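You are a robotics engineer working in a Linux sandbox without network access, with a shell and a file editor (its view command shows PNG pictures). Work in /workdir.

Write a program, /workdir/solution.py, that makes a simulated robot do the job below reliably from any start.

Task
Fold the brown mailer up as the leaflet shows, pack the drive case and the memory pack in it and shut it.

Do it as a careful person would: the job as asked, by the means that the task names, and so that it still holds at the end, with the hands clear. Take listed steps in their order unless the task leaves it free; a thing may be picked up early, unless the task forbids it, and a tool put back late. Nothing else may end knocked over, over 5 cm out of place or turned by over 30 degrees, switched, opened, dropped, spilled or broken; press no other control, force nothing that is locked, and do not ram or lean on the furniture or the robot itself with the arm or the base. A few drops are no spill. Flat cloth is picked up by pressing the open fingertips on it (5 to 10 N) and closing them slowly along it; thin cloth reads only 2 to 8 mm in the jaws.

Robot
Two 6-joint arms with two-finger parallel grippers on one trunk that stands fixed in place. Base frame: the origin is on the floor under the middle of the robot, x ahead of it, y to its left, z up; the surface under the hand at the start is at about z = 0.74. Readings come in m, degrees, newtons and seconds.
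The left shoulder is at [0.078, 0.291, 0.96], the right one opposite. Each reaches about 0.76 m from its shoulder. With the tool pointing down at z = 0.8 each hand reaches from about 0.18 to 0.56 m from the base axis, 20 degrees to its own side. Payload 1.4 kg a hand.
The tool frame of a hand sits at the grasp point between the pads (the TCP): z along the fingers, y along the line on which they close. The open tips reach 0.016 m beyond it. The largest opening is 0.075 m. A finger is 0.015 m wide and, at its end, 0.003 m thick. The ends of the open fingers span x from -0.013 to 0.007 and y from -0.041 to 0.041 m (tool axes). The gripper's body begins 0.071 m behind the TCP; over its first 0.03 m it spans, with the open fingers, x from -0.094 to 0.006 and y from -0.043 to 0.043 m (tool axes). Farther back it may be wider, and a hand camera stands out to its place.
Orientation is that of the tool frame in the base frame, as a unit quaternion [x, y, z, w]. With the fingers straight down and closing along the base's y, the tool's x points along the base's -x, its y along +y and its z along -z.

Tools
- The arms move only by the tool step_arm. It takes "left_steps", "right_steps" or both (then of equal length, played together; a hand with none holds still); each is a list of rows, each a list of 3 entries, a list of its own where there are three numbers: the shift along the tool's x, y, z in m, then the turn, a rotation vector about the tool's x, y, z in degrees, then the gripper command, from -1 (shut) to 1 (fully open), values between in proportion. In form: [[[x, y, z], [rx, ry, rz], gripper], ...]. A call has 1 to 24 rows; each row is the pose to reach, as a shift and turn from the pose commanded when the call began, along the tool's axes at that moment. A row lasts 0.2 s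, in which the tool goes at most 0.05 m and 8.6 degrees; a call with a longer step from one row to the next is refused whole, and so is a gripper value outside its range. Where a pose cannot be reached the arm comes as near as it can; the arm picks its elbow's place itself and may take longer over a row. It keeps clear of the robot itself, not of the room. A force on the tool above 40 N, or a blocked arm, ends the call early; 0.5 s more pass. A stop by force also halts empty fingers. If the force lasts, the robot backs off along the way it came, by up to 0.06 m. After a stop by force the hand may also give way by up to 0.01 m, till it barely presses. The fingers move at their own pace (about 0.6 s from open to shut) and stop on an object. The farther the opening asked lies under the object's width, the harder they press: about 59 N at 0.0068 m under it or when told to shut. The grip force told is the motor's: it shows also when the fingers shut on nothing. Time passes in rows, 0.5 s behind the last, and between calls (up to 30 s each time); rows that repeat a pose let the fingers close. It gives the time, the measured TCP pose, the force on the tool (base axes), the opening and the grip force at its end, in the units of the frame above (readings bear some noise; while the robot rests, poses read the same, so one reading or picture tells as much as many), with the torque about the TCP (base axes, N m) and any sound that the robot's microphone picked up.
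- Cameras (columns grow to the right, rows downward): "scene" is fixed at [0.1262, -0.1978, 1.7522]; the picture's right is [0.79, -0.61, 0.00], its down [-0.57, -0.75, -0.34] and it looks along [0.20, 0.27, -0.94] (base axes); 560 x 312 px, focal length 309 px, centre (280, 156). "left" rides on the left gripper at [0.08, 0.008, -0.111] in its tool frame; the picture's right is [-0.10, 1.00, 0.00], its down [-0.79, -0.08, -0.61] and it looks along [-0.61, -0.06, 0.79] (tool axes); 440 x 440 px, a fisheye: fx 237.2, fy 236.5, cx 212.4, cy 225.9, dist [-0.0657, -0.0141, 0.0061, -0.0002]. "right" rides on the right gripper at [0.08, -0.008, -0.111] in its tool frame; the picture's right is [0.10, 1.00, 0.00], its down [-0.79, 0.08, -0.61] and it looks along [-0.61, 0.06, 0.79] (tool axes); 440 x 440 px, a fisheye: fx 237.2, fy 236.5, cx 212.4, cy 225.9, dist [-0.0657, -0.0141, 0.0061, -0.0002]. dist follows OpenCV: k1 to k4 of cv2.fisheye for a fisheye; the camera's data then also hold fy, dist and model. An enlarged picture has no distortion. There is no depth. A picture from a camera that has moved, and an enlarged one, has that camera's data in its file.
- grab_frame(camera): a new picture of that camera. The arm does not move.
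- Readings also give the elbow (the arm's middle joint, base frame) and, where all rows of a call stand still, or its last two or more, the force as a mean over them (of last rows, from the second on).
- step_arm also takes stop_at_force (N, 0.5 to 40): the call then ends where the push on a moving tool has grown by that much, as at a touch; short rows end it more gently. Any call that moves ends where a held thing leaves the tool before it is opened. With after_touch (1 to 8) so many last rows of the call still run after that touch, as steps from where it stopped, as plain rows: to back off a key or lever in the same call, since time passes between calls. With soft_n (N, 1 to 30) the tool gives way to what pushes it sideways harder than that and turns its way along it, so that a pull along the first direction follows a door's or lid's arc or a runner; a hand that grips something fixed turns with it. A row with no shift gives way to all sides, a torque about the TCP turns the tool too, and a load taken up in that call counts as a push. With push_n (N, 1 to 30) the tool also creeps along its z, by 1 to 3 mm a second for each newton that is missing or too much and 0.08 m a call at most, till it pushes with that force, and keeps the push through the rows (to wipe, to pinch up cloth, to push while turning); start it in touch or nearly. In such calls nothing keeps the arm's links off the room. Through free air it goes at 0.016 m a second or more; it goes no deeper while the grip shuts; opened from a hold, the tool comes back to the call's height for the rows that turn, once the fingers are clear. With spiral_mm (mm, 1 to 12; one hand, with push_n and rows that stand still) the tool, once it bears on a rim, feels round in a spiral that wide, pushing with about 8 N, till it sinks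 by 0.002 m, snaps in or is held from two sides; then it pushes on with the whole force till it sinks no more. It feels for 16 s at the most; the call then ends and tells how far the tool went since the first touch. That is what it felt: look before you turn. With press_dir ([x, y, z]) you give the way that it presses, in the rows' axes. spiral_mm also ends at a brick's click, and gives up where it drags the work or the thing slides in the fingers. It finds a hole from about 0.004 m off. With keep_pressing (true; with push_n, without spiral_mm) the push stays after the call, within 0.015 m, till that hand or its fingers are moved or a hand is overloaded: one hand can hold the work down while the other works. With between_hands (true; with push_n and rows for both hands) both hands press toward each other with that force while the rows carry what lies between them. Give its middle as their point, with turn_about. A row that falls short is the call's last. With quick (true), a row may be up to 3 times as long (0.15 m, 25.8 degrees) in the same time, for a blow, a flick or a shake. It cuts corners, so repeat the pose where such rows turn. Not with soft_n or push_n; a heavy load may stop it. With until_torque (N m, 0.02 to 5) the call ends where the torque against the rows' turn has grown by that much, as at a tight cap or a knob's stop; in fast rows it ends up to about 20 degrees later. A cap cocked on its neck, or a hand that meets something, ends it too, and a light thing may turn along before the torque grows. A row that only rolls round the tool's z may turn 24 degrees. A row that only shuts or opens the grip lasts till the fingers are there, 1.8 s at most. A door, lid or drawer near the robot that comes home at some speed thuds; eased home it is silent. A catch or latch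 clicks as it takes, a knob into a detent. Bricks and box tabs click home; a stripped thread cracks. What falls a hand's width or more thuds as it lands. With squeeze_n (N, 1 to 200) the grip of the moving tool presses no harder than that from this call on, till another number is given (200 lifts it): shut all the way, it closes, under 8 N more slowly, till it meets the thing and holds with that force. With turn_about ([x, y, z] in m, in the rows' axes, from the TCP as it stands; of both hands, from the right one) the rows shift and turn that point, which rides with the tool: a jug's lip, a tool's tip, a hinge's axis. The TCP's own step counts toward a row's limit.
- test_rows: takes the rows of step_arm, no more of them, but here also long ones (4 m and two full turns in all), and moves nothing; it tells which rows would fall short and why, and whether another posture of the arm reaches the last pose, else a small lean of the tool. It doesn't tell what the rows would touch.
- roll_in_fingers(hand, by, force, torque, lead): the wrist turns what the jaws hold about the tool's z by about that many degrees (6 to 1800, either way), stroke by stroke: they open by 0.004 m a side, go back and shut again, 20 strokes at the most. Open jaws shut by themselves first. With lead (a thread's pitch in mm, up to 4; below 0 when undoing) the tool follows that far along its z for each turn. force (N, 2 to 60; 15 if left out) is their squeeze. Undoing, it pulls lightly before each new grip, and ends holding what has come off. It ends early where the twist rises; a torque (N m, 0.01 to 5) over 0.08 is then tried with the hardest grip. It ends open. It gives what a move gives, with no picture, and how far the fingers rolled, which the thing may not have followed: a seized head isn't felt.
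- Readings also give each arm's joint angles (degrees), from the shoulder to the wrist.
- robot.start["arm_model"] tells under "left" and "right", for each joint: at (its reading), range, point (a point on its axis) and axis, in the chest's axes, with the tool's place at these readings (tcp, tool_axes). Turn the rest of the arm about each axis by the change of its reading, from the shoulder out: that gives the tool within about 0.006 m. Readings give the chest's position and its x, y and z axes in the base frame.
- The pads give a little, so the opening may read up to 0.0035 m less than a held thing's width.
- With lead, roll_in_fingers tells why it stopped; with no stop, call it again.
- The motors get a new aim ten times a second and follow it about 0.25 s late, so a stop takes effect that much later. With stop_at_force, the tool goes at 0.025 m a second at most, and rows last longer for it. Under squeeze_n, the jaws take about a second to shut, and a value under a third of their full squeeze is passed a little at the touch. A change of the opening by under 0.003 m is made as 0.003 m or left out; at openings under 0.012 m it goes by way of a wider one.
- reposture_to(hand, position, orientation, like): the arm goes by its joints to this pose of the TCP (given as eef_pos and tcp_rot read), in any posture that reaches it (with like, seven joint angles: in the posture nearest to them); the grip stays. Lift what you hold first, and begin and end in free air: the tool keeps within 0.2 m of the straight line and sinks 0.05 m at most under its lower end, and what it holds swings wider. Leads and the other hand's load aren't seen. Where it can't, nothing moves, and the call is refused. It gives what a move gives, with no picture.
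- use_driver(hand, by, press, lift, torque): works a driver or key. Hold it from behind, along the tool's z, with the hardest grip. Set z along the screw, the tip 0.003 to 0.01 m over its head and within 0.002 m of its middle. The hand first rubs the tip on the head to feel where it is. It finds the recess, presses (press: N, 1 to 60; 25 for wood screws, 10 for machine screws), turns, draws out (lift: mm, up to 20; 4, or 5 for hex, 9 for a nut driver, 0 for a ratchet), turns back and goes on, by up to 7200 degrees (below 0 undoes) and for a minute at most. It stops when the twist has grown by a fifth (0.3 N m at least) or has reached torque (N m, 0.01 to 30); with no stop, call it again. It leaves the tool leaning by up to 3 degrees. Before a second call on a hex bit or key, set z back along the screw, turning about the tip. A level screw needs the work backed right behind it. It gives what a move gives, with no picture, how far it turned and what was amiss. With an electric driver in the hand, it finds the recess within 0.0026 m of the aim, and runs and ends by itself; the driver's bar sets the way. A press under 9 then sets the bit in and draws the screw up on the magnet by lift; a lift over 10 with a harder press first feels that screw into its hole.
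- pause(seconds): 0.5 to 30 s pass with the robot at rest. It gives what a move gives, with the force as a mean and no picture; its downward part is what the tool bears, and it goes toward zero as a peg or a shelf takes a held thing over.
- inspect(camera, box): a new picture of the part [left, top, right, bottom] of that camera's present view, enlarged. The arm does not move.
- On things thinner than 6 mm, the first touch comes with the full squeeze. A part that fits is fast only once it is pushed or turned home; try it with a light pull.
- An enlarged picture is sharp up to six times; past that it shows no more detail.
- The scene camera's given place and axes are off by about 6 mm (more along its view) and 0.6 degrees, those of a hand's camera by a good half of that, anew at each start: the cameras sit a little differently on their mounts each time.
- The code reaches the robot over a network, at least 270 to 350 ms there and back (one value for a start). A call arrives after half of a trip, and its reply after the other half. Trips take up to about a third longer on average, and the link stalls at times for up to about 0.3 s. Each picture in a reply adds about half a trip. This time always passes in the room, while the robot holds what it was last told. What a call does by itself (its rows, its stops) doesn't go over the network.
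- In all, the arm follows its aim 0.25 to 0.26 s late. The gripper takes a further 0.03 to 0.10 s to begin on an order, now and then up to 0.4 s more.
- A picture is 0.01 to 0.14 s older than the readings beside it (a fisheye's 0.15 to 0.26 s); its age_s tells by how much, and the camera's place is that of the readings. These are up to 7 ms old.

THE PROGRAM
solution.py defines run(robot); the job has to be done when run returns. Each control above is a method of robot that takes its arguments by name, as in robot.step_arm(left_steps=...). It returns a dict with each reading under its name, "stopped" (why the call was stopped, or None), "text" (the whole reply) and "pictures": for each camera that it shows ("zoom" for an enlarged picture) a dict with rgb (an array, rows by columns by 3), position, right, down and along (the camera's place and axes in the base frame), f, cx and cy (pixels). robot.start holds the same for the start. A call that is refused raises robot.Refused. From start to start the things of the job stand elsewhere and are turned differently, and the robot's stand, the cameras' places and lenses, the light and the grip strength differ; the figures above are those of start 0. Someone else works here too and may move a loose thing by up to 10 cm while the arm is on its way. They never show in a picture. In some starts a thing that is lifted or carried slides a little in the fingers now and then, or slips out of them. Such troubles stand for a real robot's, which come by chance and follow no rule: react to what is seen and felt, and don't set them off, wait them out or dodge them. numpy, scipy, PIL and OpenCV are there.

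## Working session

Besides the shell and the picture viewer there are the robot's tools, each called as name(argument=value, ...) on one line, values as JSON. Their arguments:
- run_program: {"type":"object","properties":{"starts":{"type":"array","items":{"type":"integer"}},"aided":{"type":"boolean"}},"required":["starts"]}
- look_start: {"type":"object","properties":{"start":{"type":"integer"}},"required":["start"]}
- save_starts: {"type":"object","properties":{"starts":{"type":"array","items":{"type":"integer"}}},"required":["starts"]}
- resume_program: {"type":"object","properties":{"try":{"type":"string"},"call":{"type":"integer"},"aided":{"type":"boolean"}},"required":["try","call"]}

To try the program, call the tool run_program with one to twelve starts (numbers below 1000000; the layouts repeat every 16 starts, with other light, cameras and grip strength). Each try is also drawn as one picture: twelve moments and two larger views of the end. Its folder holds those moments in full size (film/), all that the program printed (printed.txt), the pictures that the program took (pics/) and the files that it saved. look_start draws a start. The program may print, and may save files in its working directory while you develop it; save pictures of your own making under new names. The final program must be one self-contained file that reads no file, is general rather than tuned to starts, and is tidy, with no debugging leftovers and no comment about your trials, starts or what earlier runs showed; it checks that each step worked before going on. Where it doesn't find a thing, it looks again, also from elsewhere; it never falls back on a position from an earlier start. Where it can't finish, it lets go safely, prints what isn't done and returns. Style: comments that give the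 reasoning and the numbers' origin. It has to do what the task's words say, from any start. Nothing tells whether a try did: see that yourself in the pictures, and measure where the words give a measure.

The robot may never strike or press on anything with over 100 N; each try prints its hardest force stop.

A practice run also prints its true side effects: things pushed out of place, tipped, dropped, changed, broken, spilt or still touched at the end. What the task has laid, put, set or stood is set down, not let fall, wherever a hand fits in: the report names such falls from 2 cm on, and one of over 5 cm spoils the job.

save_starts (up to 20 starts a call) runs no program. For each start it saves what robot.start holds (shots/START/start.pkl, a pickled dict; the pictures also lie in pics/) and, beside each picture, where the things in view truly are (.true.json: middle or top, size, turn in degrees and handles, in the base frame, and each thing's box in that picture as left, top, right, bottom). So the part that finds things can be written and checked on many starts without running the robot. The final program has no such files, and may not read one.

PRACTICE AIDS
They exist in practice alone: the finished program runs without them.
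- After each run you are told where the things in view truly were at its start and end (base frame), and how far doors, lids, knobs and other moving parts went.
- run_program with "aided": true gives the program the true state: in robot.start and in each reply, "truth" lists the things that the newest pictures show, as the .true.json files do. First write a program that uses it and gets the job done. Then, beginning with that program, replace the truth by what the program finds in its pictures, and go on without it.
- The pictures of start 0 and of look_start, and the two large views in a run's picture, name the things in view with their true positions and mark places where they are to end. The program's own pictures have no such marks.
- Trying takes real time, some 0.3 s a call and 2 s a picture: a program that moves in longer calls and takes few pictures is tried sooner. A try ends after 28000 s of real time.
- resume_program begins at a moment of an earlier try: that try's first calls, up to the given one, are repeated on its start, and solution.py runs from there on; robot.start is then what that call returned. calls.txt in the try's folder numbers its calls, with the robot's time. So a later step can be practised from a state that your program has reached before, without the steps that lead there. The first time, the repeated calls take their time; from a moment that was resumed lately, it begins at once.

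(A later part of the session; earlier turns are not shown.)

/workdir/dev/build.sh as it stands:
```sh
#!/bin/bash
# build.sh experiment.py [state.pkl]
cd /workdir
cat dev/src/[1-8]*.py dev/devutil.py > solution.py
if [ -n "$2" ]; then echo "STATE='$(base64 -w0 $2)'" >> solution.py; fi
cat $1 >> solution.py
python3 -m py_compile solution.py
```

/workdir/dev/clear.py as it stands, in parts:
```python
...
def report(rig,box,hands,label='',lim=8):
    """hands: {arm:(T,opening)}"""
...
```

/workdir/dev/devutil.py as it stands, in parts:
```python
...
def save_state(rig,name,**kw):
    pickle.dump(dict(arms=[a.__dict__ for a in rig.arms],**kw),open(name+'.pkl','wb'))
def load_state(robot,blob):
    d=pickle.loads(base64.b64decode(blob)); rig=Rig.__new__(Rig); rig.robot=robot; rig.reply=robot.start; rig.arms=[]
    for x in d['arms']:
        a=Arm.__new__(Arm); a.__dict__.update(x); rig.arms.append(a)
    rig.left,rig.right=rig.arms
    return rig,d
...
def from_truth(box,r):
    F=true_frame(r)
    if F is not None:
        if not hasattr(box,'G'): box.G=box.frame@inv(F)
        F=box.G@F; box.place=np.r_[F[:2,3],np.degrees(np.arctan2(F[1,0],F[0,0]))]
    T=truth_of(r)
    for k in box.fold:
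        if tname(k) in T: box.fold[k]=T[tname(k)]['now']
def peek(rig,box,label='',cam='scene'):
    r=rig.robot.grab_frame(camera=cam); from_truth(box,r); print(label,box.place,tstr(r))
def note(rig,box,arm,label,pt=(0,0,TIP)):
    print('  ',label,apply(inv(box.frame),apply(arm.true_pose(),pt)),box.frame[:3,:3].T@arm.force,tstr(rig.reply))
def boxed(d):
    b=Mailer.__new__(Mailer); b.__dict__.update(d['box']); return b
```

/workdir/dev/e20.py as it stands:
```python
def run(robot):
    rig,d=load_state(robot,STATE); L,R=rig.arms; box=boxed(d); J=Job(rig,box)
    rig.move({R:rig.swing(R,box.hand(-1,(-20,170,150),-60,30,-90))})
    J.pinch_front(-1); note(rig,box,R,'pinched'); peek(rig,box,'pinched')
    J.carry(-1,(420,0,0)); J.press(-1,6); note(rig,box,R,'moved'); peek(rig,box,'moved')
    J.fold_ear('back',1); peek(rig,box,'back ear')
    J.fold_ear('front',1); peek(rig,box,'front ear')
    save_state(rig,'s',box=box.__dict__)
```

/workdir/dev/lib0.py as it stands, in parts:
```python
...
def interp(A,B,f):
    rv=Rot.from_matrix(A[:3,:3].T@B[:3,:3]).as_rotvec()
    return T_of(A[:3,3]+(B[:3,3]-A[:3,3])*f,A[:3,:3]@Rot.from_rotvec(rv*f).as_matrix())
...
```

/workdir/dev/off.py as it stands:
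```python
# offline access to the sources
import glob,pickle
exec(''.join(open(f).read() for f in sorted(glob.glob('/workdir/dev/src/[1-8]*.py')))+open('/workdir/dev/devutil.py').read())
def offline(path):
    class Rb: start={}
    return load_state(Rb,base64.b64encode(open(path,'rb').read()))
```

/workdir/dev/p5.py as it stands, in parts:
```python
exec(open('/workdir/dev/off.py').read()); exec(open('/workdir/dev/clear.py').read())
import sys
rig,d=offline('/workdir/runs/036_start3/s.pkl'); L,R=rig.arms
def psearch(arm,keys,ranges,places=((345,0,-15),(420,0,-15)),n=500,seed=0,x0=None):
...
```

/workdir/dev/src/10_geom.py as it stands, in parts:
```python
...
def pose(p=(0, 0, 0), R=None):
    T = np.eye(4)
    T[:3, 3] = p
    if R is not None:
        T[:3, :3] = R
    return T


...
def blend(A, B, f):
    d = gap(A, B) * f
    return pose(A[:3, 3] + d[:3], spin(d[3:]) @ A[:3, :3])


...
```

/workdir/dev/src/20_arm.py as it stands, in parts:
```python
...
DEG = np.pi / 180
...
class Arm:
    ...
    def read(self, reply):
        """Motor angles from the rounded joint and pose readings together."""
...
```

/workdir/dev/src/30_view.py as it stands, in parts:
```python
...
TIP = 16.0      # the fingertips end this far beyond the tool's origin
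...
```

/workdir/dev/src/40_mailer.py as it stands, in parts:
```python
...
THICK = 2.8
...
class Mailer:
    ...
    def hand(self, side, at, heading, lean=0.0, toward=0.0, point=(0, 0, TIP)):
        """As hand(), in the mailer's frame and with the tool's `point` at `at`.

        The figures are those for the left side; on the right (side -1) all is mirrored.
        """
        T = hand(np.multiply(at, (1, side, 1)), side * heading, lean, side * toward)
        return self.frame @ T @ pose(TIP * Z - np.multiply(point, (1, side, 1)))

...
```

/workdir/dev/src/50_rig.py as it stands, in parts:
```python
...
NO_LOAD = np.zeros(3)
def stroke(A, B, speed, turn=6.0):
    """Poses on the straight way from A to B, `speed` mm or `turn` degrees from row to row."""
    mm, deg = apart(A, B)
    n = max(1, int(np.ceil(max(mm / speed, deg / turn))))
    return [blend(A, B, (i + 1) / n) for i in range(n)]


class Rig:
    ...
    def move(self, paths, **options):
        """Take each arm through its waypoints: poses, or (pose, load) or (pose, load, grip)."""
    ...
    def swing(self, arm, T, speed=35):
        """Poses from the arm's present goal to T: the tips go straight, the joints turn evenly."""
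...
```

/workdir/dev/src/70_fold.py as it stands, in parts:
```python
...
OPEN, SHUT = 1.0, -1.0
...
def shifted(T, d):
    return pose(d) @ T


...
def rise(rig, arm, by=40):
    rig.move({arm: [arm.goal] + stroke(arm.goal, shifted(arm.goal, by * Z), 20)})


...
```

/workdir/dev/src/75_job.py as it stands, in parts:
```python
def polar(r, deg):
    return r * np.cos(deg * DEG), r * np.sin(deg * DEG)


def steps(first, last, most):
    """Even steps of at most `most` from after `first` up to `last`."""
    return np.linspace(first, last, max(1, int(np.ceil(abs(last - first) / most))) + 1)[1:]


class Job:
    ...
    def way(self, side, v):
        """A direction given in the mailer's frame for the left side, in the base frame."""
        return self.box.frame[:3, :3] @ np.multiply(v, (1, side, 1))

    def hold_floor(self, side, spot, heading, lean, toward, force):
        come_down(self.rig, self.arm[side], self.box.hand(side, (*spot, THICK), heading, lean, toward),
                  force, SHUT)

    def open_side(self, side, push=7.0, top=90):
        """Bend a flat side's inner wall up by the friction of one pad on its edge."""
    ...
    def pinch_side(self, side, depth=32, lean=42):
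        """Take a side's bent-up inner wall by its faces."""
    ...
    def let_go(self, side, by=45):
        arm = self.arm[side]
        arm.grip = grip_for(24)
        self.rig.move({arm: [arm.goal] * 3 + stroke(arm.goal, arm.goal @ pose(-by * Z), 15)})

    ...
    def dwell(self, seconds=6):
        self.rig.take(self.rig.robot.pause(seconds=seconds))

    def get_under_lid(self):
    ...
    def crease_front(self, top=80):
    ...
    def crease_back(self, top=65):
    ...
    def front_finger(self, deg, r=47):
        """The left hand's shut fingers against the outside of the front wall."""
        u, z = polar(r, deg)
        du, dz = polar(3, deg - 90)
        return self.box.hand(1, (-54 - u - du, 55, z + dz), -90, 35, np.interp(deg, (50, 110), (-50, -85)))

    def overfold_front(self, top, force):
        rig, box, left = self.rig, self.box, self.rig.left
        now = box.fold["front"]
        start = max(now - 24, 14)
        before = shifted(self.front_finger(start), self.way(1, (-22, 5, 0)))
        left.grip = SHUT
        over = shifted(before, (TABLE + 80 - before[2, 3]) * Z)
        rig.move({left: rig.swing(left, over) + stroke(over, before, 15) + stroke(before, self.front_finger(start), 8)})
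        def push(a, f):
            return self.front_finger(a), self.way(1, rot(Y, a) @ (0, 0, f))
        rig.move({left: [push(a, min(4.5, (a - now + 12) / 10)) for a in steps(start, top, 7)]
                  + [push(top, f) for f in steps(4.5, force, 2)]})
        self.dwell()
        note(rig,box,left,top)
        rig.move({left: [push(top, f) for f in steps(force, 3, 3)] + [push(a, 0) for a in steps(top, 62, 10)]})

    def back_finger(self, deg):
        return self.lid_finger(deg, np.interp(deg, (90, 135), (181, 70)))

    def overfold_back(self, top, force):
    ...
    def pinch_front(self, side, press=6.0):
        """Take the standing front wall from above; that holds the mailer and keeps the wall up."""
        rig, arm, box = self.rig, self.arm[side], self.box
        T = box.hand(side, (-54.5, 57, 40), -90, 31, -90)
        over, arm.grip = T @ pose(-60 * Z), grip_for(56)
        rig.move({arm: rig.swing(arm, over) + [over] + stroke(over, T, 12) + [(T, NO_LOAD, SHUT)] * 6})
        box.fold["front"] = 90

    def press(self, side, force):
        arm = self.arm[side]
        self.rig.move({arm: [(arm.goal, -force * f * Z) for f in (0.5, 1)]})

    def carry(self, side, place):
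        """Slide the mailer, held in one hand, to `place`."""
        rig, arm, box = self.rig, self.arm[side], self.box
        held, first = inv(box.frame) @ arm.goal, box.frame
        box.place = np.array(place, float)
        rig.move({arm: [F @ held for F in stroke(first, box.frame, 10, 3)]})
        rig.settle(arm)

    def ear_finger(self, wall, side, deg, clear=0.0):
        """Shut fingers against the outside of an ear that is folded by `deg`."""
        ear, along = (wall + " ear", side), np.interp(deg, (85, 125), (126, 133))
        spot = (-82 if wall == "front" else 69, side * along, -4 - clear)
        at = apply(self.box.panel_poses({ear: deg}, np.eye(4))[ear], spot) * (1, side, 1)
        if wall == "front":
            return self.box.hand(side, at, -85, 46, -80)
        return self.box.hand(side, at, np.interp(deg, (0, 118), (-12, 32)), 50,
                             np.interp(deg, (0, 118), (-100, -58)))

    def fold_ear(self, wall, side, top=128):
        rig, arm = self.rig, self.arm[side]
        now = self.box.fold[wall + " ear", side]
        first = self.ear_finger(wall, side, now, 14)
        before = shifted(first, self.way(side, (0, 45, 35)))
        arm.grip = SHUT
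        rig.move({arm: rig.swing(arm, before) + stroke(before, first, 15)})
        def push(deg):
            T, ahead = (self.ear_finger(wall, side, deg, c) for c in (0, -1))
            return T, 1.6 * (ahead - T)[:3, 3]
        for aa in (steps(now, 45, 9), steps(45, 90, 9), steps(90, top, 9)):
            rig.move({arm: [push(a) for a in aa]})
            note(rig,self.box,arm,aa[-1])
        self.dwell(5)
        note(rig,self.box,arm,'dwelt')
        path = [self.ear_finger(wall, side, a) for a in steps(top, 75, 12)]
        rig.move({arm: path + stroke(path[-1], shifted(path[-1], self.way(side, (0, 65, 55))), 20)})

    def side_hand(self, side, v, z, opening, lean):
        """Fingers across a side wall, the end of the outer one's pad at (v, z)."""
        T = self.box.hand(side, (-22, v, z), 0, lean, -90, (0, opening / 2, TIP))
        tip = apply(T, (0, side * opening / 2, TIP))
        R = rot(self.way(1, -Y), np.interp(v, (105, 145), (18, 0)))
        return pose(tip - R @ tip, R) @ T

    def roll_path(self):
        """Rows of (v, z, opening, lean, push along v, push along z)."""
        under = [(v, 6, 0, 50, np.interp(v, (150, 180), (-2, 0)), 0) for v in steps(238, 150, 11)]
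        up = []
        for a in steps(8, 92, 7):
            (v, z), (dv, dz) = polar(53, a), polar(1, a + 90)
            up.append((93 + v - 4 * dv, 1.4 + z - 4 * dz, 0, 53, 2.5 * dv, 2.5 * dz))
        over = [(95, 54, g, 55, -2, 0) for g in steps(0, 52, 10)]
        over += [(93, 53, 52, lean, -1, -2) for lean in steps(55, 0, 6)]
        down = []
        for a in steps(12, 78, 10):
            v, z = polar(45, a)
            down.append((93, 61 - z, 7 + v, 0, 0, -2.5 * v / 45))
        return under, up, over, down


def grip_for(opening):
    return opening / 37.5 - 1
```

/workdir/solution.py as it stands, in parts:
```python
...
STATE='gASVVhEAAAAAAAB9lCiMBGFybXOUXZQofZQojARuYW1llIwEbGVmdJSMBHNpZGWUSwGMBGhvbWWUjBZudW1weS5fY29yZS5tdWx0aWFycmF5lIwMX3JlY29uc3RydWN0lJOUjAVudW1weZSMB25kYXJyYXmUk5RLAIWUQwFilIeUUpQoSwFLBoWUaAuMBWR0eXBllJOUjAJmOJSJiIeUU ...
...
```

```bash
cd /workdir
python3 - <<'EOF'
p='dev/src/75_job.py'; s=open(p).read()
a=s.index('        over = [(95, 54, g'); b=s.index('def grip_for')
s=s[:a]+'''        def by_inner(v, z, opening, lean, *push):
            dv, dz = polar(opening, -lean)
            return (v + dv, z + dz, opening, lean, *push)

        over = [by_inner(v, z, g, 55, -2, 0)
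                for v, z, g in ((96, 60, 6), (96, 67, 13), (94, 73, 20), (90, 78, 25), (86, 83, 28))]
        for a in steps(109, 213, 8):
            (v, z), lean = polar(22, a), np.interp(a, (140, 213), (55, 0))
            opening = 28 if a < 150 else (0.5 - v) / np.cos(lean * DEG)
            dv, dz = polar(np.interp(a, (109, 125), (3, 5.5)), a + 90)
            over.append(by_inner(93 + v, 62.6 + z, opening, lean, min(dv, -1), dz))
        down = []
        for a in steps(48, 82, 6):
            v, z = polar(np.interp(a, (48, 82), (17, 44)), a)
            down.append((93.5, 62.6 - z, 9 + v, 0, 0, -5))
        return under, up, over, down

    def nudge_lid(self, side):
        """Push the lid upright by a wing, so that the back wall stands as steep as it can."""
        rig, arm = self.rig, self.arm[side]
        beside, behind, ahead = (self.box.hand(side, (u, v, 122), 0, 55, -90)
                                 for u, v in ((105, 165), (105, 108), (48, 108)))
        arm.grip = SHUT
        rig.move({arm: rig.swing(arm, beside) + stroke(beside, behind, 20) + stroke(behind, ahead, 8)
                  + stroke(ahead, blend(ahead, behind, 0.6), 6) + stroke(blend(ahead, behind, 0.6), beside, 20)})


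'''+s[b:]
s=s.replace("def fold_ear(self, wall, side, top=128):","def fold_ear(self, wall, side, top):")
s=s.replace("        self.dwell()\n        note(rig,box,left,top)","        self.dwell(10)\n        note(rig,box,left,top)").replace("        self.dwell()\n        note(rig,box,right,top)","        self.dwell(10)\n        note(rig,box,right,top)")
open(p,'w').write(s)
EOF
cat > dev/e23.py <<'EOF'
def roll(rig,box,J,side):
    arm=J.arm[side]
    first=J.side_hand(side,238,6,0,50); over=shifted(first,60*Z)
    rig.move({arm:rig.swing(arm,over)+stroke(over,first,15)})
    for k,P in enumerate(J.roll_path()):
        n=(24,7,3,3)[k]
        for i in range(0,len(P),n):
            rig.move({arm:[(J.side_hand(side,*p[:4]),J.way(side,(0,*p[4:])),grip_for(p[2])) for p in P[i:i+n]]})
            note(rig,box,arm,np.round(P[i:i+n][-1][:4]),(0,side*arm.opening/2,TIP))
        if k==1: J.dwell(3); peek(rig,box,'up',arm.name)
    T=J.side_hand(side,89,19,0,0)
    rig.move({arm:[(T,-4*Z,SHUT)]*5}); note(rig,box,arm,'shut'); print(arm.opening)
    rig.move({arm:[(T,NO_LOAD,grip_for(34))]*4+stroke(T,T@pose(-85*Z),20)})
    peek(rig,box,'rolled',arm.name)
def run(robot):
    rig,d=load_state(robot,STATE); L,R=rig.arms; box=boxed(d); J=Job(rig,box)
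    from_truth(box,rig.reply)
    J.hold_floor(-1,(0,15),-20,20,-80,20)
    from_truth(box,rig.reply)
    J.open_side(1); peek(rig,box,'opened')
    J.pinch_side(1)
    rise(rig,R,60)
    J.get_under_lid(); peek(rig,box,'under')
    J.crease_front(); peek(rig,box,'front creased')
    J.crease_back(); peek(rig,box,'back creased')
    rise(rig,L,70); rig.move({L:rig.swing(L,box.hand(1,(-90,140,100),-80,30,-70))})
    rise(rig,R,60)
    save_state(rig,'s1',box=box.__dict__)
    J.hold_floor(-1,(20,15),-30,30,-90,26); note(rig,box,R,'hold'); from_truth(box,rig.reply)
    J.overfold_front(148,17); rise(rig,L,70); peek(rig,box,'front')
    rise(rig,R,80); rig.move({R:rig.swing(R,box.hand(-1,(60,190,130),0,50,-90))})
    J.hold_floor(1,(0,145),0,32,-73,24); note(rig,box,L,'hold'); peek(rig,box,'held')
    J.overfold_back(148,12); peek(rig,box,'back')
    rise(rig,L,70); peek(rig,box,'free')
    save_state(rig,'s2',box=box.__dict__)
    rig.move({R:rig.swing(R,box.hand(-1,(-20,170,150),-60,30,-90))})
    J.pinch_front(-1); peek(rig,box,'pinched')
    J.carry(-1,(420,0,0)); J.press(-1,14); peek(rig,box,'moved')
    J.fold_ear('back',1,146); peek(rig,box,'back ear')
    J.nudge_lid(1); peek(rig,box,'nudged')
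    J.fold_ear('front',1,134); peek(rig,box,'front ear')
    save_state(rig,'s3',box=box.__dict__)
    roll(rig,box,J,1)
    save_state(rig,'s4',box=box.__dict__)
EOF
cat > dev/p7.py <<'EOF'
exec(open('/workdir/dev/off.py').read()); exec(open('/workdir/dev/clear.py').read())
rig,d=offline('/workdir/runs/036_start3/s.pkl'); L,R=rig.arms
b=boxed(d); J=Job(rig,b); f0=dict(b.fold)
b.fold['back']=38; b.fold['front']=150
report(rig,b,{L:(J.front_finger(148),0),R:(b.hand(-1,(20,15,THICK),-30,30,-90),0)},'of',15)
b.fold['back']=148; b.fold['front']=88
report(rig,b,{R:(J.back_finger(148),0),L:(b.hand(1,(0,145,THICK),0,32,-73),0)},'ob',15)
b.fold=dict(f0); b.place=np.array([420,0,0.]); H=b.hand(-1,(-54.5,57,40),-90,31,-90)
b.fold['back ear',1]=146
report(rig,b,{L:(J.ear_finger('back',1,146),0),R:(H,2)},'ear',15)
b.fold['back ear',1]=85
for u,v in ((105,165),(105,108),(48,108)): report(rig,b,{L:(b.hand(1,(u,v,122),0,55,-90),0),R:(H,2)},'nudge',15)
P=sum(J.roll_path()[2:],[]); b.fold['back']=86; b.fold['front']=90
b.fold['outer',1]=b.fold['top',1]=b.fold['inner',1]=b.fold['front ear',1]=b.fold['back ear',1]=90
for p in P[::2]+P[-1:]+[(89,18,0,0)]:
    report(rig,b,{L:(J.side_hand(1,*p[:4]),p[2]),R:(H,2)},str(np.round(p[:4])),10)
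EOF
python3 dev/p7.py | sed 's/| R q=.*feR:[0-9]*) |/|/'; dev/build.sh dev/e23.py runs/016_start3/s0.pkl
```

```text
of | L q=[31, 31, 115, 15, 57, -65] tip(front:0) fing(front:4) | R q=[28, 41, 107, 10, 68, 15] tip(floor:0) fing(floor:5,front:11) | hands 42 links 73
ob | R q=[13, 40, 125, -14, 35, 33] tip(lid:0) fing(back:10,lid:3,wingR:11) | L q=[12, 41, 108, 18, 59, 4] tip(outerL:0) fing(beL:10,outerL:5,topL:6,innerL:9) | hands 193 links 258
ear | L q=[16, 42, 123, -29, 59, 61] tip(beL:1) fing(back:11,beL:4,wingL:3) body(wingL:1) | hands 99 links 164
nudge | L q=[-2, 65, 44, 70, 35, -2] | hands 216 links 266
nudge | L q=[5, 62, 52, 57, 35, 9] | hands 170 links 219
nudge | L q=[5, 47, 80, 43, 35, 10] fing(wingL:0) | hands 139 links 198
[99. 55.  6. 55.] | L q=[8, 34, 124, -8, 38, 14] tip(outerL:0,topL:2) fing(outerL:8,topL:9) | R q=[31, 28, 116, 18, 64, -54] tip(front:0) fing(front:0) | hands 133 links 207
[105.  57.  20.  55.] | L q=[8, 32, 124, -6, 38, 14] | R q=[31, 28, 116, 18, 64, -54] tip(front:0) fing(front:0) | hands 124 links 200
[102.  60.  28.  55.] | L q=[9, 31, 124, -7, 38, 15] | R q=[31, 28, 116, 18, 64, -54] tip(front:0) fing(front:0) | hands 112 links 188
[96. 58. 28. 55.] | L q=[10, 31, 124, -8, 39, 16] tip(outerL:2) | R q=[31, 28, 116, 18, 64, -54] tip(front:0) fing(front:0) | hands 109 links 185
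[92. 54. 28. 54.] | L q=[11, 32, 124, -10, 40, 18] tip(feL:1,outerL:0) fing(feL:9,outerL:6,topL:7) | R q=[31, 28, 116, 18, 64, -54] tip(front:0) fing(front:0) | hands 108 links 183
[94. 52. 28. 42.] | L q=[16, 27, 123, -3, 54, 20] tip(feL:2,outerL:0) fing(feL:9,outerL:6,topL:7,wingL:9) | R q=[31, 28, 116, 18, 64, -54] tip(front:0) fing(front:0) | hands 106 links 171
[94. 52. 26. 30.] | L q=[21, 25, 121, 4, 67, 23] tip(feL:2,outerL:0) fing(feL:7,outerL:4,topL:6) | R q=[31, 28, 116, 18, 64, -54] tip(front:0) fing(front:0) | hands 95 links 149
[94. 52. 23. 18.] | L q=[26, 26, 116, 12, 81, 26] tip(feL:2,outerL:0,topL:2) fing(feL:5,outerL:2,topL:4,innerL:9) | R q=[31, 28, 116, 18, 64, -54] tip(front:0) fing(front:0) | hands 74 links 124
[94. 51. 21.  6.] | L q=[31, 29, 109, 21, 93, 31] tip(feL:2,outerL:0,topL:1) fing(feL:3,outerL:0,topL:2,innerL:7) | R q=[31, 28, 116, 18, 64, -54] tip(front:0) fing(front:0) | hands 55 links 96
[94. 45. 22.  0.] | L q=[34, 32, 105, 26, 99, 34] tip(feL:2,outerL:0) fing(feL:2,outerL:0,topL:0,innerL:6) | R q=[31, 28, 116, 18, 64, -54] tip(front:0) fing(front:0) | hands 45 links 74
[94. 35. 22.  0.] | L q=[34, 33, 105, 24, 99, 34] tip(feL:2,outerL:0) fing(feL:2,outerL:0,topL:0,innerL:6) | R q=[31, 28, 116, 18, 64, -54] tip(front:0) fing(front:0) | hands 45 links 68
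[94. 24. 18.  0.] | L q=[34, 34, 106, 22, 99, 34] tip(feL:2,outerL:0) fing(feL:2,outerL:0,topL:0,innerL:6) | R q=[31, 28, 116, 18, 64, -54] tip(front:0) fing(front:0) | hands 47 links 64
[94. 19. 15.  0.] | L q=[34, 35, 107, 20, 99, 33] tip(feL:2,outerL:0) fing(front:9,feL:2,outerL:0,topL:0,innerL:6) | R q=[31, 28, 116, 18, 64, -54] tip(front:0) fing(front:0) | hands 49 links 63
[89 18  0  0] | L q=[33, 35, 108, 20, 99, 33] tip(feL:0,outerL:0,innerL:0) fing(front:9,feL:0,beL:9,outerL:0,topL:0,innerL:0) | R q=[31, 28, 116, 18, 64, -54] tip(front:0) fing(front:0) | hands 52 links 65
```

```bash
cd /workdir && sed -i 's/np.interp(deg, (0, 118), (-12, 32)), 50,/np.interp(deg, (0, 118, 146), (-12, 32, 46)), 50,/; s/np.interp(deg, (0, 118), (-100, -58)))/np.interp(deg, (0, 118, 146), (-100, -56, -42)))/' dev/src/75_job.py && python3 dev/p7.py | grep '^ear'; dev/build.sh dev/e23.py runs/016_start3/s0.pkl; ls runs/016_start3/*.pkl
```

```text
ear | L q=[20, 39, 132, -43, 73, 75] tip(beL:2) fing(beL:8) body(feL:5,wingL:13) | R q=[31, 28, 116, 18, 64, -54] tip(front:1) fing(front:0,feR:12) | hands 73 links 146
runs/016_start3/s.pkl
runs/016_start3/s0.pkl
```

resume_program(try="016_start3", call=31, aided=true)

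```text
start 3: the program ran to its end; ended at 325 s after 96 calls; force stops 0; side effects: mailer front is still touched; mailer right front ear is still touched; picture: runs/043_start3/film.png
truly, at the start (base frame, m): brown mailer middle [0.383, -0.011, 0.741], turned -83.0 degrees; drive case middle [0.408, 0.301, 0.748], turned -161.0 degrees; brown mailer inside top [0.387, -0.011, 0.743], turned -83.0 degrees; memory pack middle [0.384, -0.375, 0.748], turned -52.0 degrees; brown mailer right inner wall middle [0.408, -0.201, 0.741], turned to 0.0 degrees (shut 90.0, open 0.0); brown mailer right wall top middle [0.404, -0.168, 0.741], turned to 0.0 degrees (shut 90.0, open 0.0); brown mailer right front ear middle [0.316, -0.135, 0.741], turned to -0.0 degrees (shut 90.0, open 0.0); brown mailer right outer wall middle [0.4, -0.134, 0.741], turned to -0.0 degrees (shut 90.0, open 0.0); brown mailer left front ear middle [0.286, 0.091, 0.741], turned to -0.0 degrees (shut 90.0, open 0.0); brown mailer right back ear middle [0.481, -0.113, 0.741], turned to 0.0 degrees (shut 90.0, open 0.0); brown mailer left outer wall middle [0.367, 0.112, 0.741], turned to -0.0 degrees (shut 90.0, open 0.0); brown mailer left wall top middle [0.363, 0.145, 0.741], turned to 0.0 degrees (shut 90.0, open 0.0); brown mailer left inner wall middle [0.358, 0.178, 0.741], turned to 0.0 degrees (shut 90.0, open 0.0); brown mailer front wall middle [0.3, -0.022, 0.741], turned to 0.0 degrees (shut 90.0, open 0.0); brown mailer back wall middle [0.467, 0.0, 0.741], turned to -0.0 degrees (shut 90.0, open 0.0); brown mailer left back ear middle [0.451, 0.112, 0.741], turned to 0.0 degrees (shut 90.0, open 0.0)
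truly, at the end (base frame, m): brown mailer middle [0.375, -0.074, 0.745], turned -94.0 degrees; drive case middle [0.408, 0.301, 0.748], turned -161.0 degrees; brown mailer inside top [0.379, -0.075, 0.747], turned -94.0 degrees; memory pack middle [0.384, -0.375, 0.748], turned -52.0 degrees; brown mailer right front ear middle [0.319, -0.185, 0.769], turned to 0.4 degrees (shut 90.0, open 0.0); brown mailer right outer wall middle [0.366, -0.198, 0.741], turned to 2.2 degrees (shut 90.0, open 0.0); brown mailer left front ear middle [0.334, 0.042, 0.778], turned to -3.8 degrees (shut 90.0, open 0.0); brown mailer right wall top middle [0.363, -0.232, 0.742], turned to 1.2 degrees (shut 90.0, open 0.0); brown mailer left inner wall middle [0.388, 0.089, 0.787], turned to 27.1 degrees (shut 90.0, open 0.0); brown mailer front wall middle [0.327, -0.072, 0.775], turned to 102.0 degrees (shut 90.0, open 0.0); brown mailer left outer wall middle [0.384, 0.049, 0.75], turned to 0.7 degrees (shut 90.0, open 0.0); brown mailer left wall top middle [0.387, 0.082, 0.755], turned to 49.2 degrees (shut 90.0, open 0.0); brown mailer right inner wall middle [0.36, -0.265, 0.743], turned to 1.2 degrees (shut 90.0, open 0.0); brown mailer left back ear middle [0.453, 0.011, 0.782], turned to 83.7 degrees (shut 90.0, open 0.0); brown mailer right back ear middle [0.447, -0.194, 0.753], turned to 0.1 degrees (shut 90.0, open 0.0); brown mailer back wall middle [0.457, -0.081, 0.758], turned to 24.2 degrees (shut 90.0, open 0.0)
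truly, parts that move: brown mailer right inner wall turns from 90 (shut) to 0 (open) degrees: 0 at the start, 0 to 1.3 on the way, 1.2 at the end; brown mailer right wall top turns from 90 (shut) to 0 (open) degrees: 0 at the start, -0.2 to 1.5 on the way, 1.2 at the end; brown mailer right front ear turns from 90 (shut) to 0 (open) degrees: -0 at the start, -62.3 to 3.8 on the way, 0.4 at the end; brown mailer right outer wall turns from 90 (shut) to 0 (open) degrees: -0 at the start, -1.1 to 2.2 on the way, 2.2 at the end; brown mailer left front ear turns from 90 (shut) to 0 (open) degrees: -0 at the start, -62.3 to 6.8 on the way, -3.8 at the end; brown mailer right back ear turns from 90 (shut) to 0 (open) degrees: 0 at the start, 0 to 0.1 on the way, 0.1 at the end; brown mailer left outer wall turns from 90 (shut) to 0 (open) degrees: -0 at the start, -0 to 4.1 on the way, 0.7 at the end; brown mailer left wall top turns from 90 (shut) to 0 (open) degrees: 0 at the start, 0 to 89.8 on the way, 49.2 at the end
[-38.5  69.3  17.3] [ 0.1  1.  -0.1] [424 -35 747 y-3 t3] front=93 back=25 feL=-1 beL=84 outerL=3 topL=5 innerL=26 feR=3
   dwelt [-38.   69.1  17.5] [-0.4  1.3 -0.7] [424 -35 747 y-3 t3] front=93 back=25 beL=84 outerL=3 topL=5 innerL=26 feR=2
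front ear [404.2 -29.3  -0.8] [414 -31 747 y-1 t3] front=94 back=24 feL=7 beL=84 outerL=2 topL=5 innerL=26 feR=1
   [150.   6.   0.  50.] [-22.3 159.3   1.1] [-0.7  6.5  1.4] [413 -32 747 y-1 t3] front=95 back=24 feL=6 beL=84 outerL=2 topL=14 innerL=46
   [125.  44.   0.  53.] [-22.1 142.6  25.2] [ 2.4  7.2 -5.4] [406 -48 755 y-4 t4] front=100 back=24 feL=5 beL=84 outerL=2 topL=15 innerL=40 feR=1
   [95. 55.  0. 53.] [-18.9 124.8  24.8] [-1.8 10.8 -3. ] [403 -65 756 y-6 t6] front=103 back=24 feL=4 beL=84 outerL=1 topL=19 innerL=41 feR=2
up [393.1 -63.8  -5.5] [403 -65 755 y-6 t5] front=102 back=24 feL=3 beL=84 outerL=2 topL=19 innerL=41 feR=2
   [105.  57.  20.  55.] [-17.4 150.8  19.5] [-0.7 12.2 -3.2] [396 -84 756 y-8 t6] front=104 back=24 feL=2 beL=84 outerL=2 topL=22 innerL=36 feR=2 outerR=2 topR=2 innerR=1
   [99. 59. 28. 55.] [-18.5 144.5  17.9] [-0.7 14.1 -2.7] [391 -91 755 y-9 t6] front=104 back=24 feL=1 beL=84 outerL=2 topL=85 innerL=25 feR=2 outerR=2 topR=1 innerR=1
   [92. 54. 28. 54.] [-22.6 140.2  11.4] [-1.4 13.7 -1.2] [387 -96 751 y-9 t4] front=104 back=24 beL=84 outerL=2 topL=90 innerL=19 feR=2 outerR=2 topR=1 innerR=1
   [94. 52. 27. 36.] [-33.6 147.   13.8] [ 0.5 10.5 -1. ] [381 -94 747 y-7 t3] front=102 back=24 beL=84 outerL=2 topL=90 innerL=19 feR=2 outerR=2 topR=1 innerR=1
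   [94. 52. 23. 18.] [-42.2 148.5  21.7] [-1.   9.4 -1. ] [377 -91 746 y-6 t3] front=102 back=24 feL=-1 beL=84 outerL=3 topL=88 innerL=20 feR=1 outerR=2 topR=1 innerR=1
   [94. 51. 19.  0.] [-44.7 145.2  33.2] [-2.6 12.6  1.2] [377 -90 746 y-6 t3] front=102 back=24 feL=-1 beL=84 outerL=3 topL=75 innerL=36 feR=1 outerR=2 topR=1 innerR=1
   [94. 35. 22.  0.] [-45.6 148.3  27.5] [-0.1 10.   3.8] [377 -91 743 y-6 t1] front=102 back=24 feL=-1 beL=84 outerL=3 topL=72 innerL=39 feR=1 outerR=1 topR=1 innerR=1
   [94. 19. 15.  0.] [-44.4 141.1  18.7] [-1.3  7.8  8.6] [377 -91 741 y-6 t0] front=102 back=24 feL=-1 beL=84 outerL=2 topL=66 innerL=46 feR=2 topR=1 innerR=1
   shut [-41.1 127.9  14.3] [-1.   5.2  4.8] [378 -90 741 y-6 t0] front=102 back=24 feL=-1 beL=84 outerL=2 topL=67 innerL=46 feR=2 topR=1 innerR=1
0.0
rolled [365.2 -72.5  -4. ] [375 -74 745 y-4 t2] front=102 back=24 feL=-4 beL=84 topL=49 innerL=27 outerR=2 topR=1 innerR=1
```

```bash
cd /workdir && head -38 runs/043_start3/printed.txt | cut -c1-170
```

```text
   top [ -1.3 176.3  56.4] [-2.6  4.2  4.9] [385 -14 741 y-14 t0] topL=15 innerL=58
opened [375.2 -12.4 -13.6] [385 -14 741 y-14 t0] topL=6 innerL=27
[373 -12 785 y-11 t17] outerL=4 topL=9 innerL=35
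   rested [229.1 -46.6  50.2] [-2.4 -1.2  0. ] [381 -11 762 y-14 t10] back=2 lid=1 outerL=3 topL=9 innerL=38
under [369.7  -6.2 -12.9] [380 -8 759 y-13 t9] back=2 lid=1 topL=6 innerL=27
   hold [-83.1  46.5   1.3] [-0.  -0.4 16.3] [382 -8 749 y-13 t8] front=8 back=5 lid=4 topL=6 innerL=27 feR=1
   80 [  6.3 -46.8 281.7] [2.3 0.3 0.1] [348 1 793 y-11 t72] front=72 back=9 lid=6 outerL=1 topL=6 innerL=27 feR=1
   down [228.7 -48.3  55.1] [-1.7 -0.1  2.2] [380 -5 766 y-11 t27] front=26 outerL=2 topL=6 innerL=27 feR=1
front creased [371.4  -2.8 -11.1] [381 -4 754 y-11 t14] front=31 outerL=1 topL=6 innerL=27
   hold [-10.9   1.5   0.6] [ 0.8 -0.6 17.4] [384 -5 741 y-11 t0] front=31 back=16 lid=10 topL=6 feR=1
   65 [141.2 -51.5 151.3] [ 3.3 -0.8 -2. ] [385 -4 741 y-10 t0] front=31 back=58 lid=10 topL=6 feR=1
back creased [374.5  -2.4  -9.8] [385 -4 741 y-10 t0] front=31 back=27 topL=6 feR=1
   hold [ 12.5 -21.   -4.4] [ 0.6  0.9 26. ] [385 -4 741 y-10 t0] front=31 back=27 topL=6 innerL=27 feR=1
   148 [-12.8  55.6  21.3] [-6.6 -1.8  7.7] [385 -4 741 y-10 t0] front=156 back=27 feL=-62 topL=6 innerL=27 feR=-62
front [374.7  -2.4  -9.8] [385 -4 741 y-10 t0] front=93 back=27 feL=-33 feR=-33
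   hold [ -7.5 149.1  -5. ] [ 1.4  0.7 21.9] [422 33 742 y-43 t0] front=96 back=22 lid=-1 feL=-22 topL=6 innerL=27 feR=-33
held [411.9  34.7 -43. ] [422 33 741 y-43 t0] front=96 back=22 lid=-1 feL=-22 topL=6 innerL=27 feR=-33
out of reach right 4 [ 489. -218.  778.] [ -8.  61. 132. -87.  48.  80.]
   90.0 [ 56.1 -48.2 179.4] [ 1.1  1.2 -1.4] [405 51 772 y-59 t33] front=110 back=38 lid=2 feL=-28 topL=6 innerL=27 feR=-27
   120.0 [ -6.4 -59.7  81.9] [ 0.2 -0.1  0.5] [359 92 759 y266 t19] front=98 back=35 lid=2 feL=-30 topL=6 feR=-27
   148.0 [ -6.7 -64.3  21.8] [ 0.1 -0.2  1.7] [357 92 745 y264 t3] front=93 back=42 lid=3 feL=-30 topL=6 feR=-27
TEXT ['the right forearm leant on something, up to 19 N']
   148 [-12.9 -87.    0.5] [ 3.5 -2.2  5. ] [355 94 741 y263 t0] front=93 back=38 lid=9 flap=6 feL=-30 topL=6 feR=-27
TEXT ['the right forearm leant on something, up to 9 N']
back [351.3  70.5 -96. ] [362 69 766 y264 t27] front=92 back=26 flap=1 feL=-28 topL=5 innerL=26 feR=-27
free [351.3  70.5 -96. ] [362 69 766 y264 t27] front=92 back=26 flap=1 feL=-28 topL=5 innerL=26 feR=-27
TEXT ["right hand out of reach, approached as far as the arm can: row 9 (row 9: the arm would meet the robot's body; short by 0.003 m and 0.0 degrees)"]
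stopped: None
pinched [358.7  71.9 -98. ] [369 70 763 y262 t23] front=92 back=26 feL=-28 topL=5 innerL=26 feR=-27
moved [398.2 -16.4   1.5] [408 -18 748 y1 t4] front=94 back=26 feL=-19 beL=2 outerL=4 topL=5 innerL=26
   45.0 [ 57.2 122.5  29.2] [ 2.3  1.2 -0.4] [404 -22 748 y1 t4] front=96 feL=-19 beL=40 outerL=4 topL=5 innerL=26
   90.0 [50.3 94.3 38. ] [ 3.   1.3 -0.3] [404 -22 748 y1 t4] front=96 back=26 feL=-19 beL=84 outerL=4 topL=5 innerL=26
   146.0 [52.4 60.  28.4] [0.7 0.1 1.9] [404 -22 748 y1 t4] front=96 back=24 feL=-19 beL=144 outerL=4 topL=5 innerL=26
   dwelt [52.4 59.9 28.7] [0.6 0.7 1.5] [404 -23 748 y1 t4] front=96 back=24 feL=-19 beL=144 outerL=4 topL=5 innerL=26
back ear [393.8 -20.9   1.1] [404 -23 747 y1 t4] front=96 feL=-19 beL=84 outerL=4 topL=5 innerL=26
nudged [393.8 -21.2   1.2] [404 -23 747 y1 t4] front=96 back=24 beL=84 outerL=4 topL=5 innerL=26
   45.0 [-39.6 116.9  28.2] [-2.9  3.   4.6] [416 -28 747 y-2 t3] front=94 back=25 feL=-4 beL=84 outerL=3 topL=5 innerL=26 feR=2
   90.0 [-32.3  97.4  20.3] [-5.7  3.4  3.9] [423 -33 747 y-4 t3] front=94 back=25 feL=-3 beL=84 outerL=3 topL=5 innerL=26 feR=4
```

```bash
cd /workdir
python3 - <<'EOF'
s=open('dev/e23.py').read()
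open('dev/e24.py','w').write(s[:s.index('def run')]+'''def run(robot):
    rig,d=load_state(robot,STATE); L,R=rig.arms; box=boxed(d); J=Job(rig,box)
    J.let_go(-1,30); J.pinch_front(-1); J.press(-1,14); peek(rig,box,"held")
    J.fold_ear('back',1,146); peek(rig,box,'back ear')
    J.nudge_lid(1); peek(rig,box,'nudged')
    save_state(rig,'s3',box=box.__dict__)
    roll(rig,box,J,1)
    save_state(rig,'s4',box=box.__dict__)
''')
EOF
dev/build.sh dev/e24.py runs/038_start3/s.pkl
```

```text
(no output)
```

resume_program(try="038_start3", call=105, aided=true)

```text
start 3: the program ran to its end; ended at 333 s after 30 calls; force stops 0; side effects: mailer front is still touched; picture: runs/044_start3/film.png
truly, at the start (base frame, m): brown mailer middle [0.383, -0.011, 0.741], turned -83.0 degrees; drive case middle [0.408, 0.301, 0.748], turned -161.0 degrees; brown mailer inside top [0.387, -0.011, 0.743], turned -83.0 degrees; memory pack middle [0.384, -0.375, 0.748], turned -52.0 degrees; brown mailer right inner wall middle [0.408, -0.201, 0.741], turned to 0.0 degrees (shut 90.0, open 0.0); brown mailer right wall top middle [0.404, -0.168, 0.741], turned to 0.0 degrees (shut 90.0, open 0.0); brown mailer right front ear middle [0.316, -0.135, 0.741], turned to -0.0 degrees (shut 90.0, open 0.0); brown mailer right outer wall middle [0.4, -0.134, 0.741], turned to -0.0 degrees (shut 90.0, open 0.0); brown mailer left front ear middle [0.286, 0.091, 0.741], turned to -0.0 degrees (shut 90.0, open 0.0); brown mailer right back ear middle [0.481, -0.113, 0.741], turned to 0.0 degrees (shut 90.0, open 0.0); brown mailer left outer wall middle [0.367, 0.112, 0.741], turned to -0.0 degrees (shut 90.0, open 0.0); brown mailer left wall top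 middle [0.363, 0.145, 0.741], turned to 0.0 degrees (shut 90.0, open 0.0); brown mailer left inner wall middle [0.358, 0.178, 0.741], turned to 0.0 degrees (shut 90.0, open 0.0); brown mailer front wall middle [0.3, -0.022, 0.741], turned to 0.0 degrees (shut 90.0, open 0.0); brown mailer back wall middle [0.467, 0.0, 0.741], turned to -0.0 degrees (shut 90.0, open 0.0); brown mailer left back ear middle [0.451, 0.112, 0.741], turned to 0.0 degrees (shut 90.0, open 0.0)
truly, at the end (base frame, m): brown mailer middle [0.434, -0.008, 0.742], turned -91.0 degrees; drive case middle [0.408, 0.301, 0.748], turned -161.0 degrees; brown mailer inside top [0.438, -0.008, 0.743], turned -91.0 degrees; memory pack middle [0.384, -0.375, 0.748], turned -52.0 degrees; brown mailer right front ear middle [0.378, -0.121, 0.771], turned to -1.0 degrees (shut 90.0, open 0.0); brown mailer front wall middle [0.379, -0.007, 0.772], turned to 89.4 degrees (shut 90.0, open 0.0); brown mailer left inner wall middle [0.435, 0.099, 0.811], turned to 68.9 degrees (shut 90.0, open 0.0); brown mailer left front ear middle [0.404, 0.084, 0.771], turned to 86.0 degrees (shut 90.0, open 0.0); brown mailer left wall top middle [0.435, 0.124, 0.793], turned to 29.5 degrees (shut 90.0, open 0.0); brown mailer right outer wall middle [0.432, -0.132, 0.742], turned to 0.1 degrees (shut 90.0, open 0.0); brown mailer left outer wall middle [0.435, 0.105, 0.766], turned to 51.5 degrees (shut 90.0, open 0.0); brown mailer right wall top middle [0.432, -0.166, 0.742], turned to -0.0 degrees (shut 90.0, open 0.0); brown mailer left back ear middle [0.47, 0.085, 0.774], turned to 83.2 degrees (shut 90.0, open 0.0); brown mailer right back ear middle [0.492, -0.122, 0.77], turned to -0.8 degrees (shut 90.0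, open 0.0); brown mailer left lid wing middle [0.507, 0.096, 0.854], turned to 1.5 degrees (shut 90.0, open 0.0); brown mailer back wall middle [0.493, -0.008, 0.772], turned to 79.9 degrees (shut 90.0, open 0.0)
truly, parts that move: brown mailer right inner wall turns from 90 (shut) to 0 (open) degrees: 0 at the start, 0 to 0 on the way, 0 at the end; brown mailer right wall top turns from 90 (shut) to 0 (open) degrees: 0 at the start, 0 to 0 on the way, -0 at the end; brown mailer right front ear turns from 90 (shut) to 0 (open) degrees: -0 at the start, -1 to -0 on the way, -1 at the end; brown mailer right outer wall turns from 90 (shut) to 0 (open) degrees: -0 at the start, -0 to 0.1 on the way, 0.1 at the end; brown mailer left front ear turns from 90 (shut) to 0 (open) degrees: -0 at the start, -0 to 93.8 on the way, 86 at the end; brown mailer right back ear turns from 90 (shut) to 0 (open) degrees: 0 at the start, -0.8 to 0 on the way, -0.8 at the end; brown mailer left outer wall turns from 90 (shut) to 0 (open) degrees: -0 at the start, -0 to 90.5 on the way, 51.5 at the end; brown mailer left wall top turns from 90 (shut) to 0 (open) degrees: 0 at the start, 0 to 56.2 on the way, 29.5 at the end
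innerL=28 feR=-1
   146.0 [33.6 58.6 25.5] [0.8 1.9 0.3] [431 -3 741 y0 t0] front=90 back=71 feL=93 beL=141 topL=5 innerL=28 feR=-1
   dwelt [33.8 58.2 25.4] [0.7 0.8 1.8] [431 -3 741 y0 t0] front=90 back=71 feL=94 beL=141 topL=5 innerL=28 feR=-1
back ear [420.7  -1.3   0.4] [431 -3 741 y0 t0] front=90 back=71 feL=73 beL=83 topL=5 innerL=28 feR=-1
nudged [421.1  -2.3  -0.7] [431 -4 742 y-1 t0] front=90 back=81 lid=1 beL=83 innerL=28 wingL=2 feR=-1
   [150.   6.   0.  50.] [-23.3 155.7   3.8] [ 0.7  5.  -1.2] [431 -4 742 y-1 t0] front=90 back=81 feL=73 beL=83 outerL=6 topL=10 innerL=42 feR=-1
   [125.  44.   0.  53.] [-19.4 130.   41.3] [ 2.8  2.4 -2.3] [434 -7 742 y-1 t0] front=89 back=80 feL=85 beL=83 outerL=47 topL=5 innerL=28 wingL=2 feR=-1
   [95. 55.  0. 53.] [-25.   92.   52.7] [ 0.9  1.1 -1.1] [433 -7 742 y-1 t0] front=89 back=79 feL=89 beL=89 outerL=89 topL=5 innerL=28 wingL=2 feR=-1
up [423.2  -4.9  -0.1] [433 -7 742 y0 t0] front=89 back=79 feL=89 beL=89 outerL=89 topL=5 innerL=28 wingL=2 feR=-1
   [105.  57.  20.  55.] [-24.1 103.9  56.2] [ 0.4  0.  -0.6] [434 -8 741 y-1 t0] front=89 back=79 feL=89 beL=89 outerL=88 topL=5 innerL=28 wingL=2 feR=-1
   [99. 59. 28. 55.] [-24.6  98.4  56.3] [0.9 1.8 0.7] [434 -8 742 y-1 t0] front=89 back=79 feL=90 beL=90 outerL=90 topL=10 innerL=34 wingL=2 feR=-1
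   [92. 54. 28. 54.] [-25.   94.3  51.6] [-0.5  4.4  5.6] [434 -8 741 y-1 t0] front=89 back=79 feL=90 beL=90 outerL=90 topL=19 innerL=52 wingL=2 feR=-1
   [94. 52. 27. 36.] [-27.8  93.   50. ] [0.3 1.8 3.1] [434 -8 741 y-1 t0] front=89 back=79 feL=90 beL=90 outerL=90 topL=40 innerL=62 wingL=2 feR=-1
   [94. 52. 23. 18.] [-29.1  93.1  50.9] [-2.   1.8  5.4] [434 -8 741 y-1 t0] front=89 back=79 feL=90 beL=91 outerL=90 topL=50 innerL=73 wingL=2 feR=-1
   [94. 51. 19.  0.] [-29.1  92.6  47.1] [-1.7  2.4  4.3] [434 -8 741 y-1 t0] front=89 back=79 feL=90 beL=91 outerL=90 topL=54 innerL=99 wingL=2 feR=-1
   [94. 35. 22.  0.] [-28.7  93.6  26.5] [-0.4 -0.1  2. ] [434 -8 741 y-1 t0] front=89 back=79 feL=90 beL=89 outerL=90 topL=51 innerL=111 wingL=2 feR=-1
   [94. 19. 15.  0.] [-29.7  94.5  10.4] [ 0.7 -3.   1.3] [434 -8 741 y-1 t0] front=89 back=80 feL=90 beL=90 outerL=90 topL=52 innerL=121 wingL=2 feR=-1
   shut [-29.7  89.4   9.8] [ 1.2 -1.6 -0.8] [434 -8 742 y-1 t0] front=90 back=80 feL=90 beL=90 outerL=90 topL=56 innerL=123 wingL=2 feR=-1
8.0
rolled [423.8  -6.1  -0.3] [434 -8 742 y-1 t0] front=89 back=80 feL=86 beL=83 outerL=52 topL=30 innerL=69 wingL=2 feR=-1
```

```bash
cd /workdir
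tail -1 runs/044_start3/calls.txt; cat > dev/e25.py <<'EOF'
def by_inner(v, z, opening, lean, *push):
    dv, dz = polar(opening, -lean)
    return (v + dv, z + dz, opening, lean, *push)
def run(robot):
    rig,d=load_state(robot,STATE); L,R=rig.arms; box=boxed(d); J=Job(rig,box); side=1; arm=L
    def go(P,label=''):
        rig.move({arm:[(J.side_hand(side,*p[:4]),J.way(side,(0,*p[4:])),grip_for(p[2])) for p in P]})
        note(rig,box,arm,str(np.round(P[-1]))+label,(0,side*arm.opening/2,TIP))
    up=J.roll_path()[1][3:]
    first=J.side_hand(side,*up[0][:4]); o=shifted(first,J.way(side,(0,45,25))); arm.grip=SHUT
    hi=shifted(o,70*Z)
    rig.move({arm:stroke(arm.goal,hi,25)+stroke(hi,o,20)+stroke(o,first,12)})
    go(up)
    go([by_inner(v,z,g,50,-2,0) for v,z,g in ((96,60,6),(96,66,12),(94,71,16),(90,73,16),(86,72,16),(84,70,16))])
    for f in (5,10,15,20,25):
        go([(93.5,54,16,50,-3,-f+2),(93.5,54,16,50,-3,-f)])
    J.dwell(8); note(rig,box,arm,'dwelt',(0,side*arm.opening/2,TIP)); peek(rig,box,'pressed','left')
    go([(93.5,54,16,50,-2,-f) for f in (20,15,10,6)])
    go([(93.5,52,g,l,-1,-5) for g,l in ((20,45),(24,39),(27,32),(30,25),(32,18),(33,11),(34,5),(35,0))])
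    P=[]
    for a in steps(22,82,7):
        v,z=polar(np.interp(a,(22,60),(29,44)),a); P.append((93.5,62.6-z,9+v,0,0,-3))
    for i in range(0,9,3): go(P[i:i+3])
    T=J.side_hand(side,89,19,0,0)
    rig.move({arm:[(T,-4*Z,SHUT)]*5}); note(rig,box,arm,'shut'); print(arm.opening)
    rig.move({arm:[(T,NO_LOAD,grip_for(34))]*4+stroke(T,T@pose(-85*Z),20)})
    peek(rig,box,'rolled',arm.name)
    save_state(rig,'s',box=box.__dict__)
EOF
dev/build.sh dev/e25.py runs/044_start3/s4.pkl
```

```text
135 332.6 s grab_frame
```

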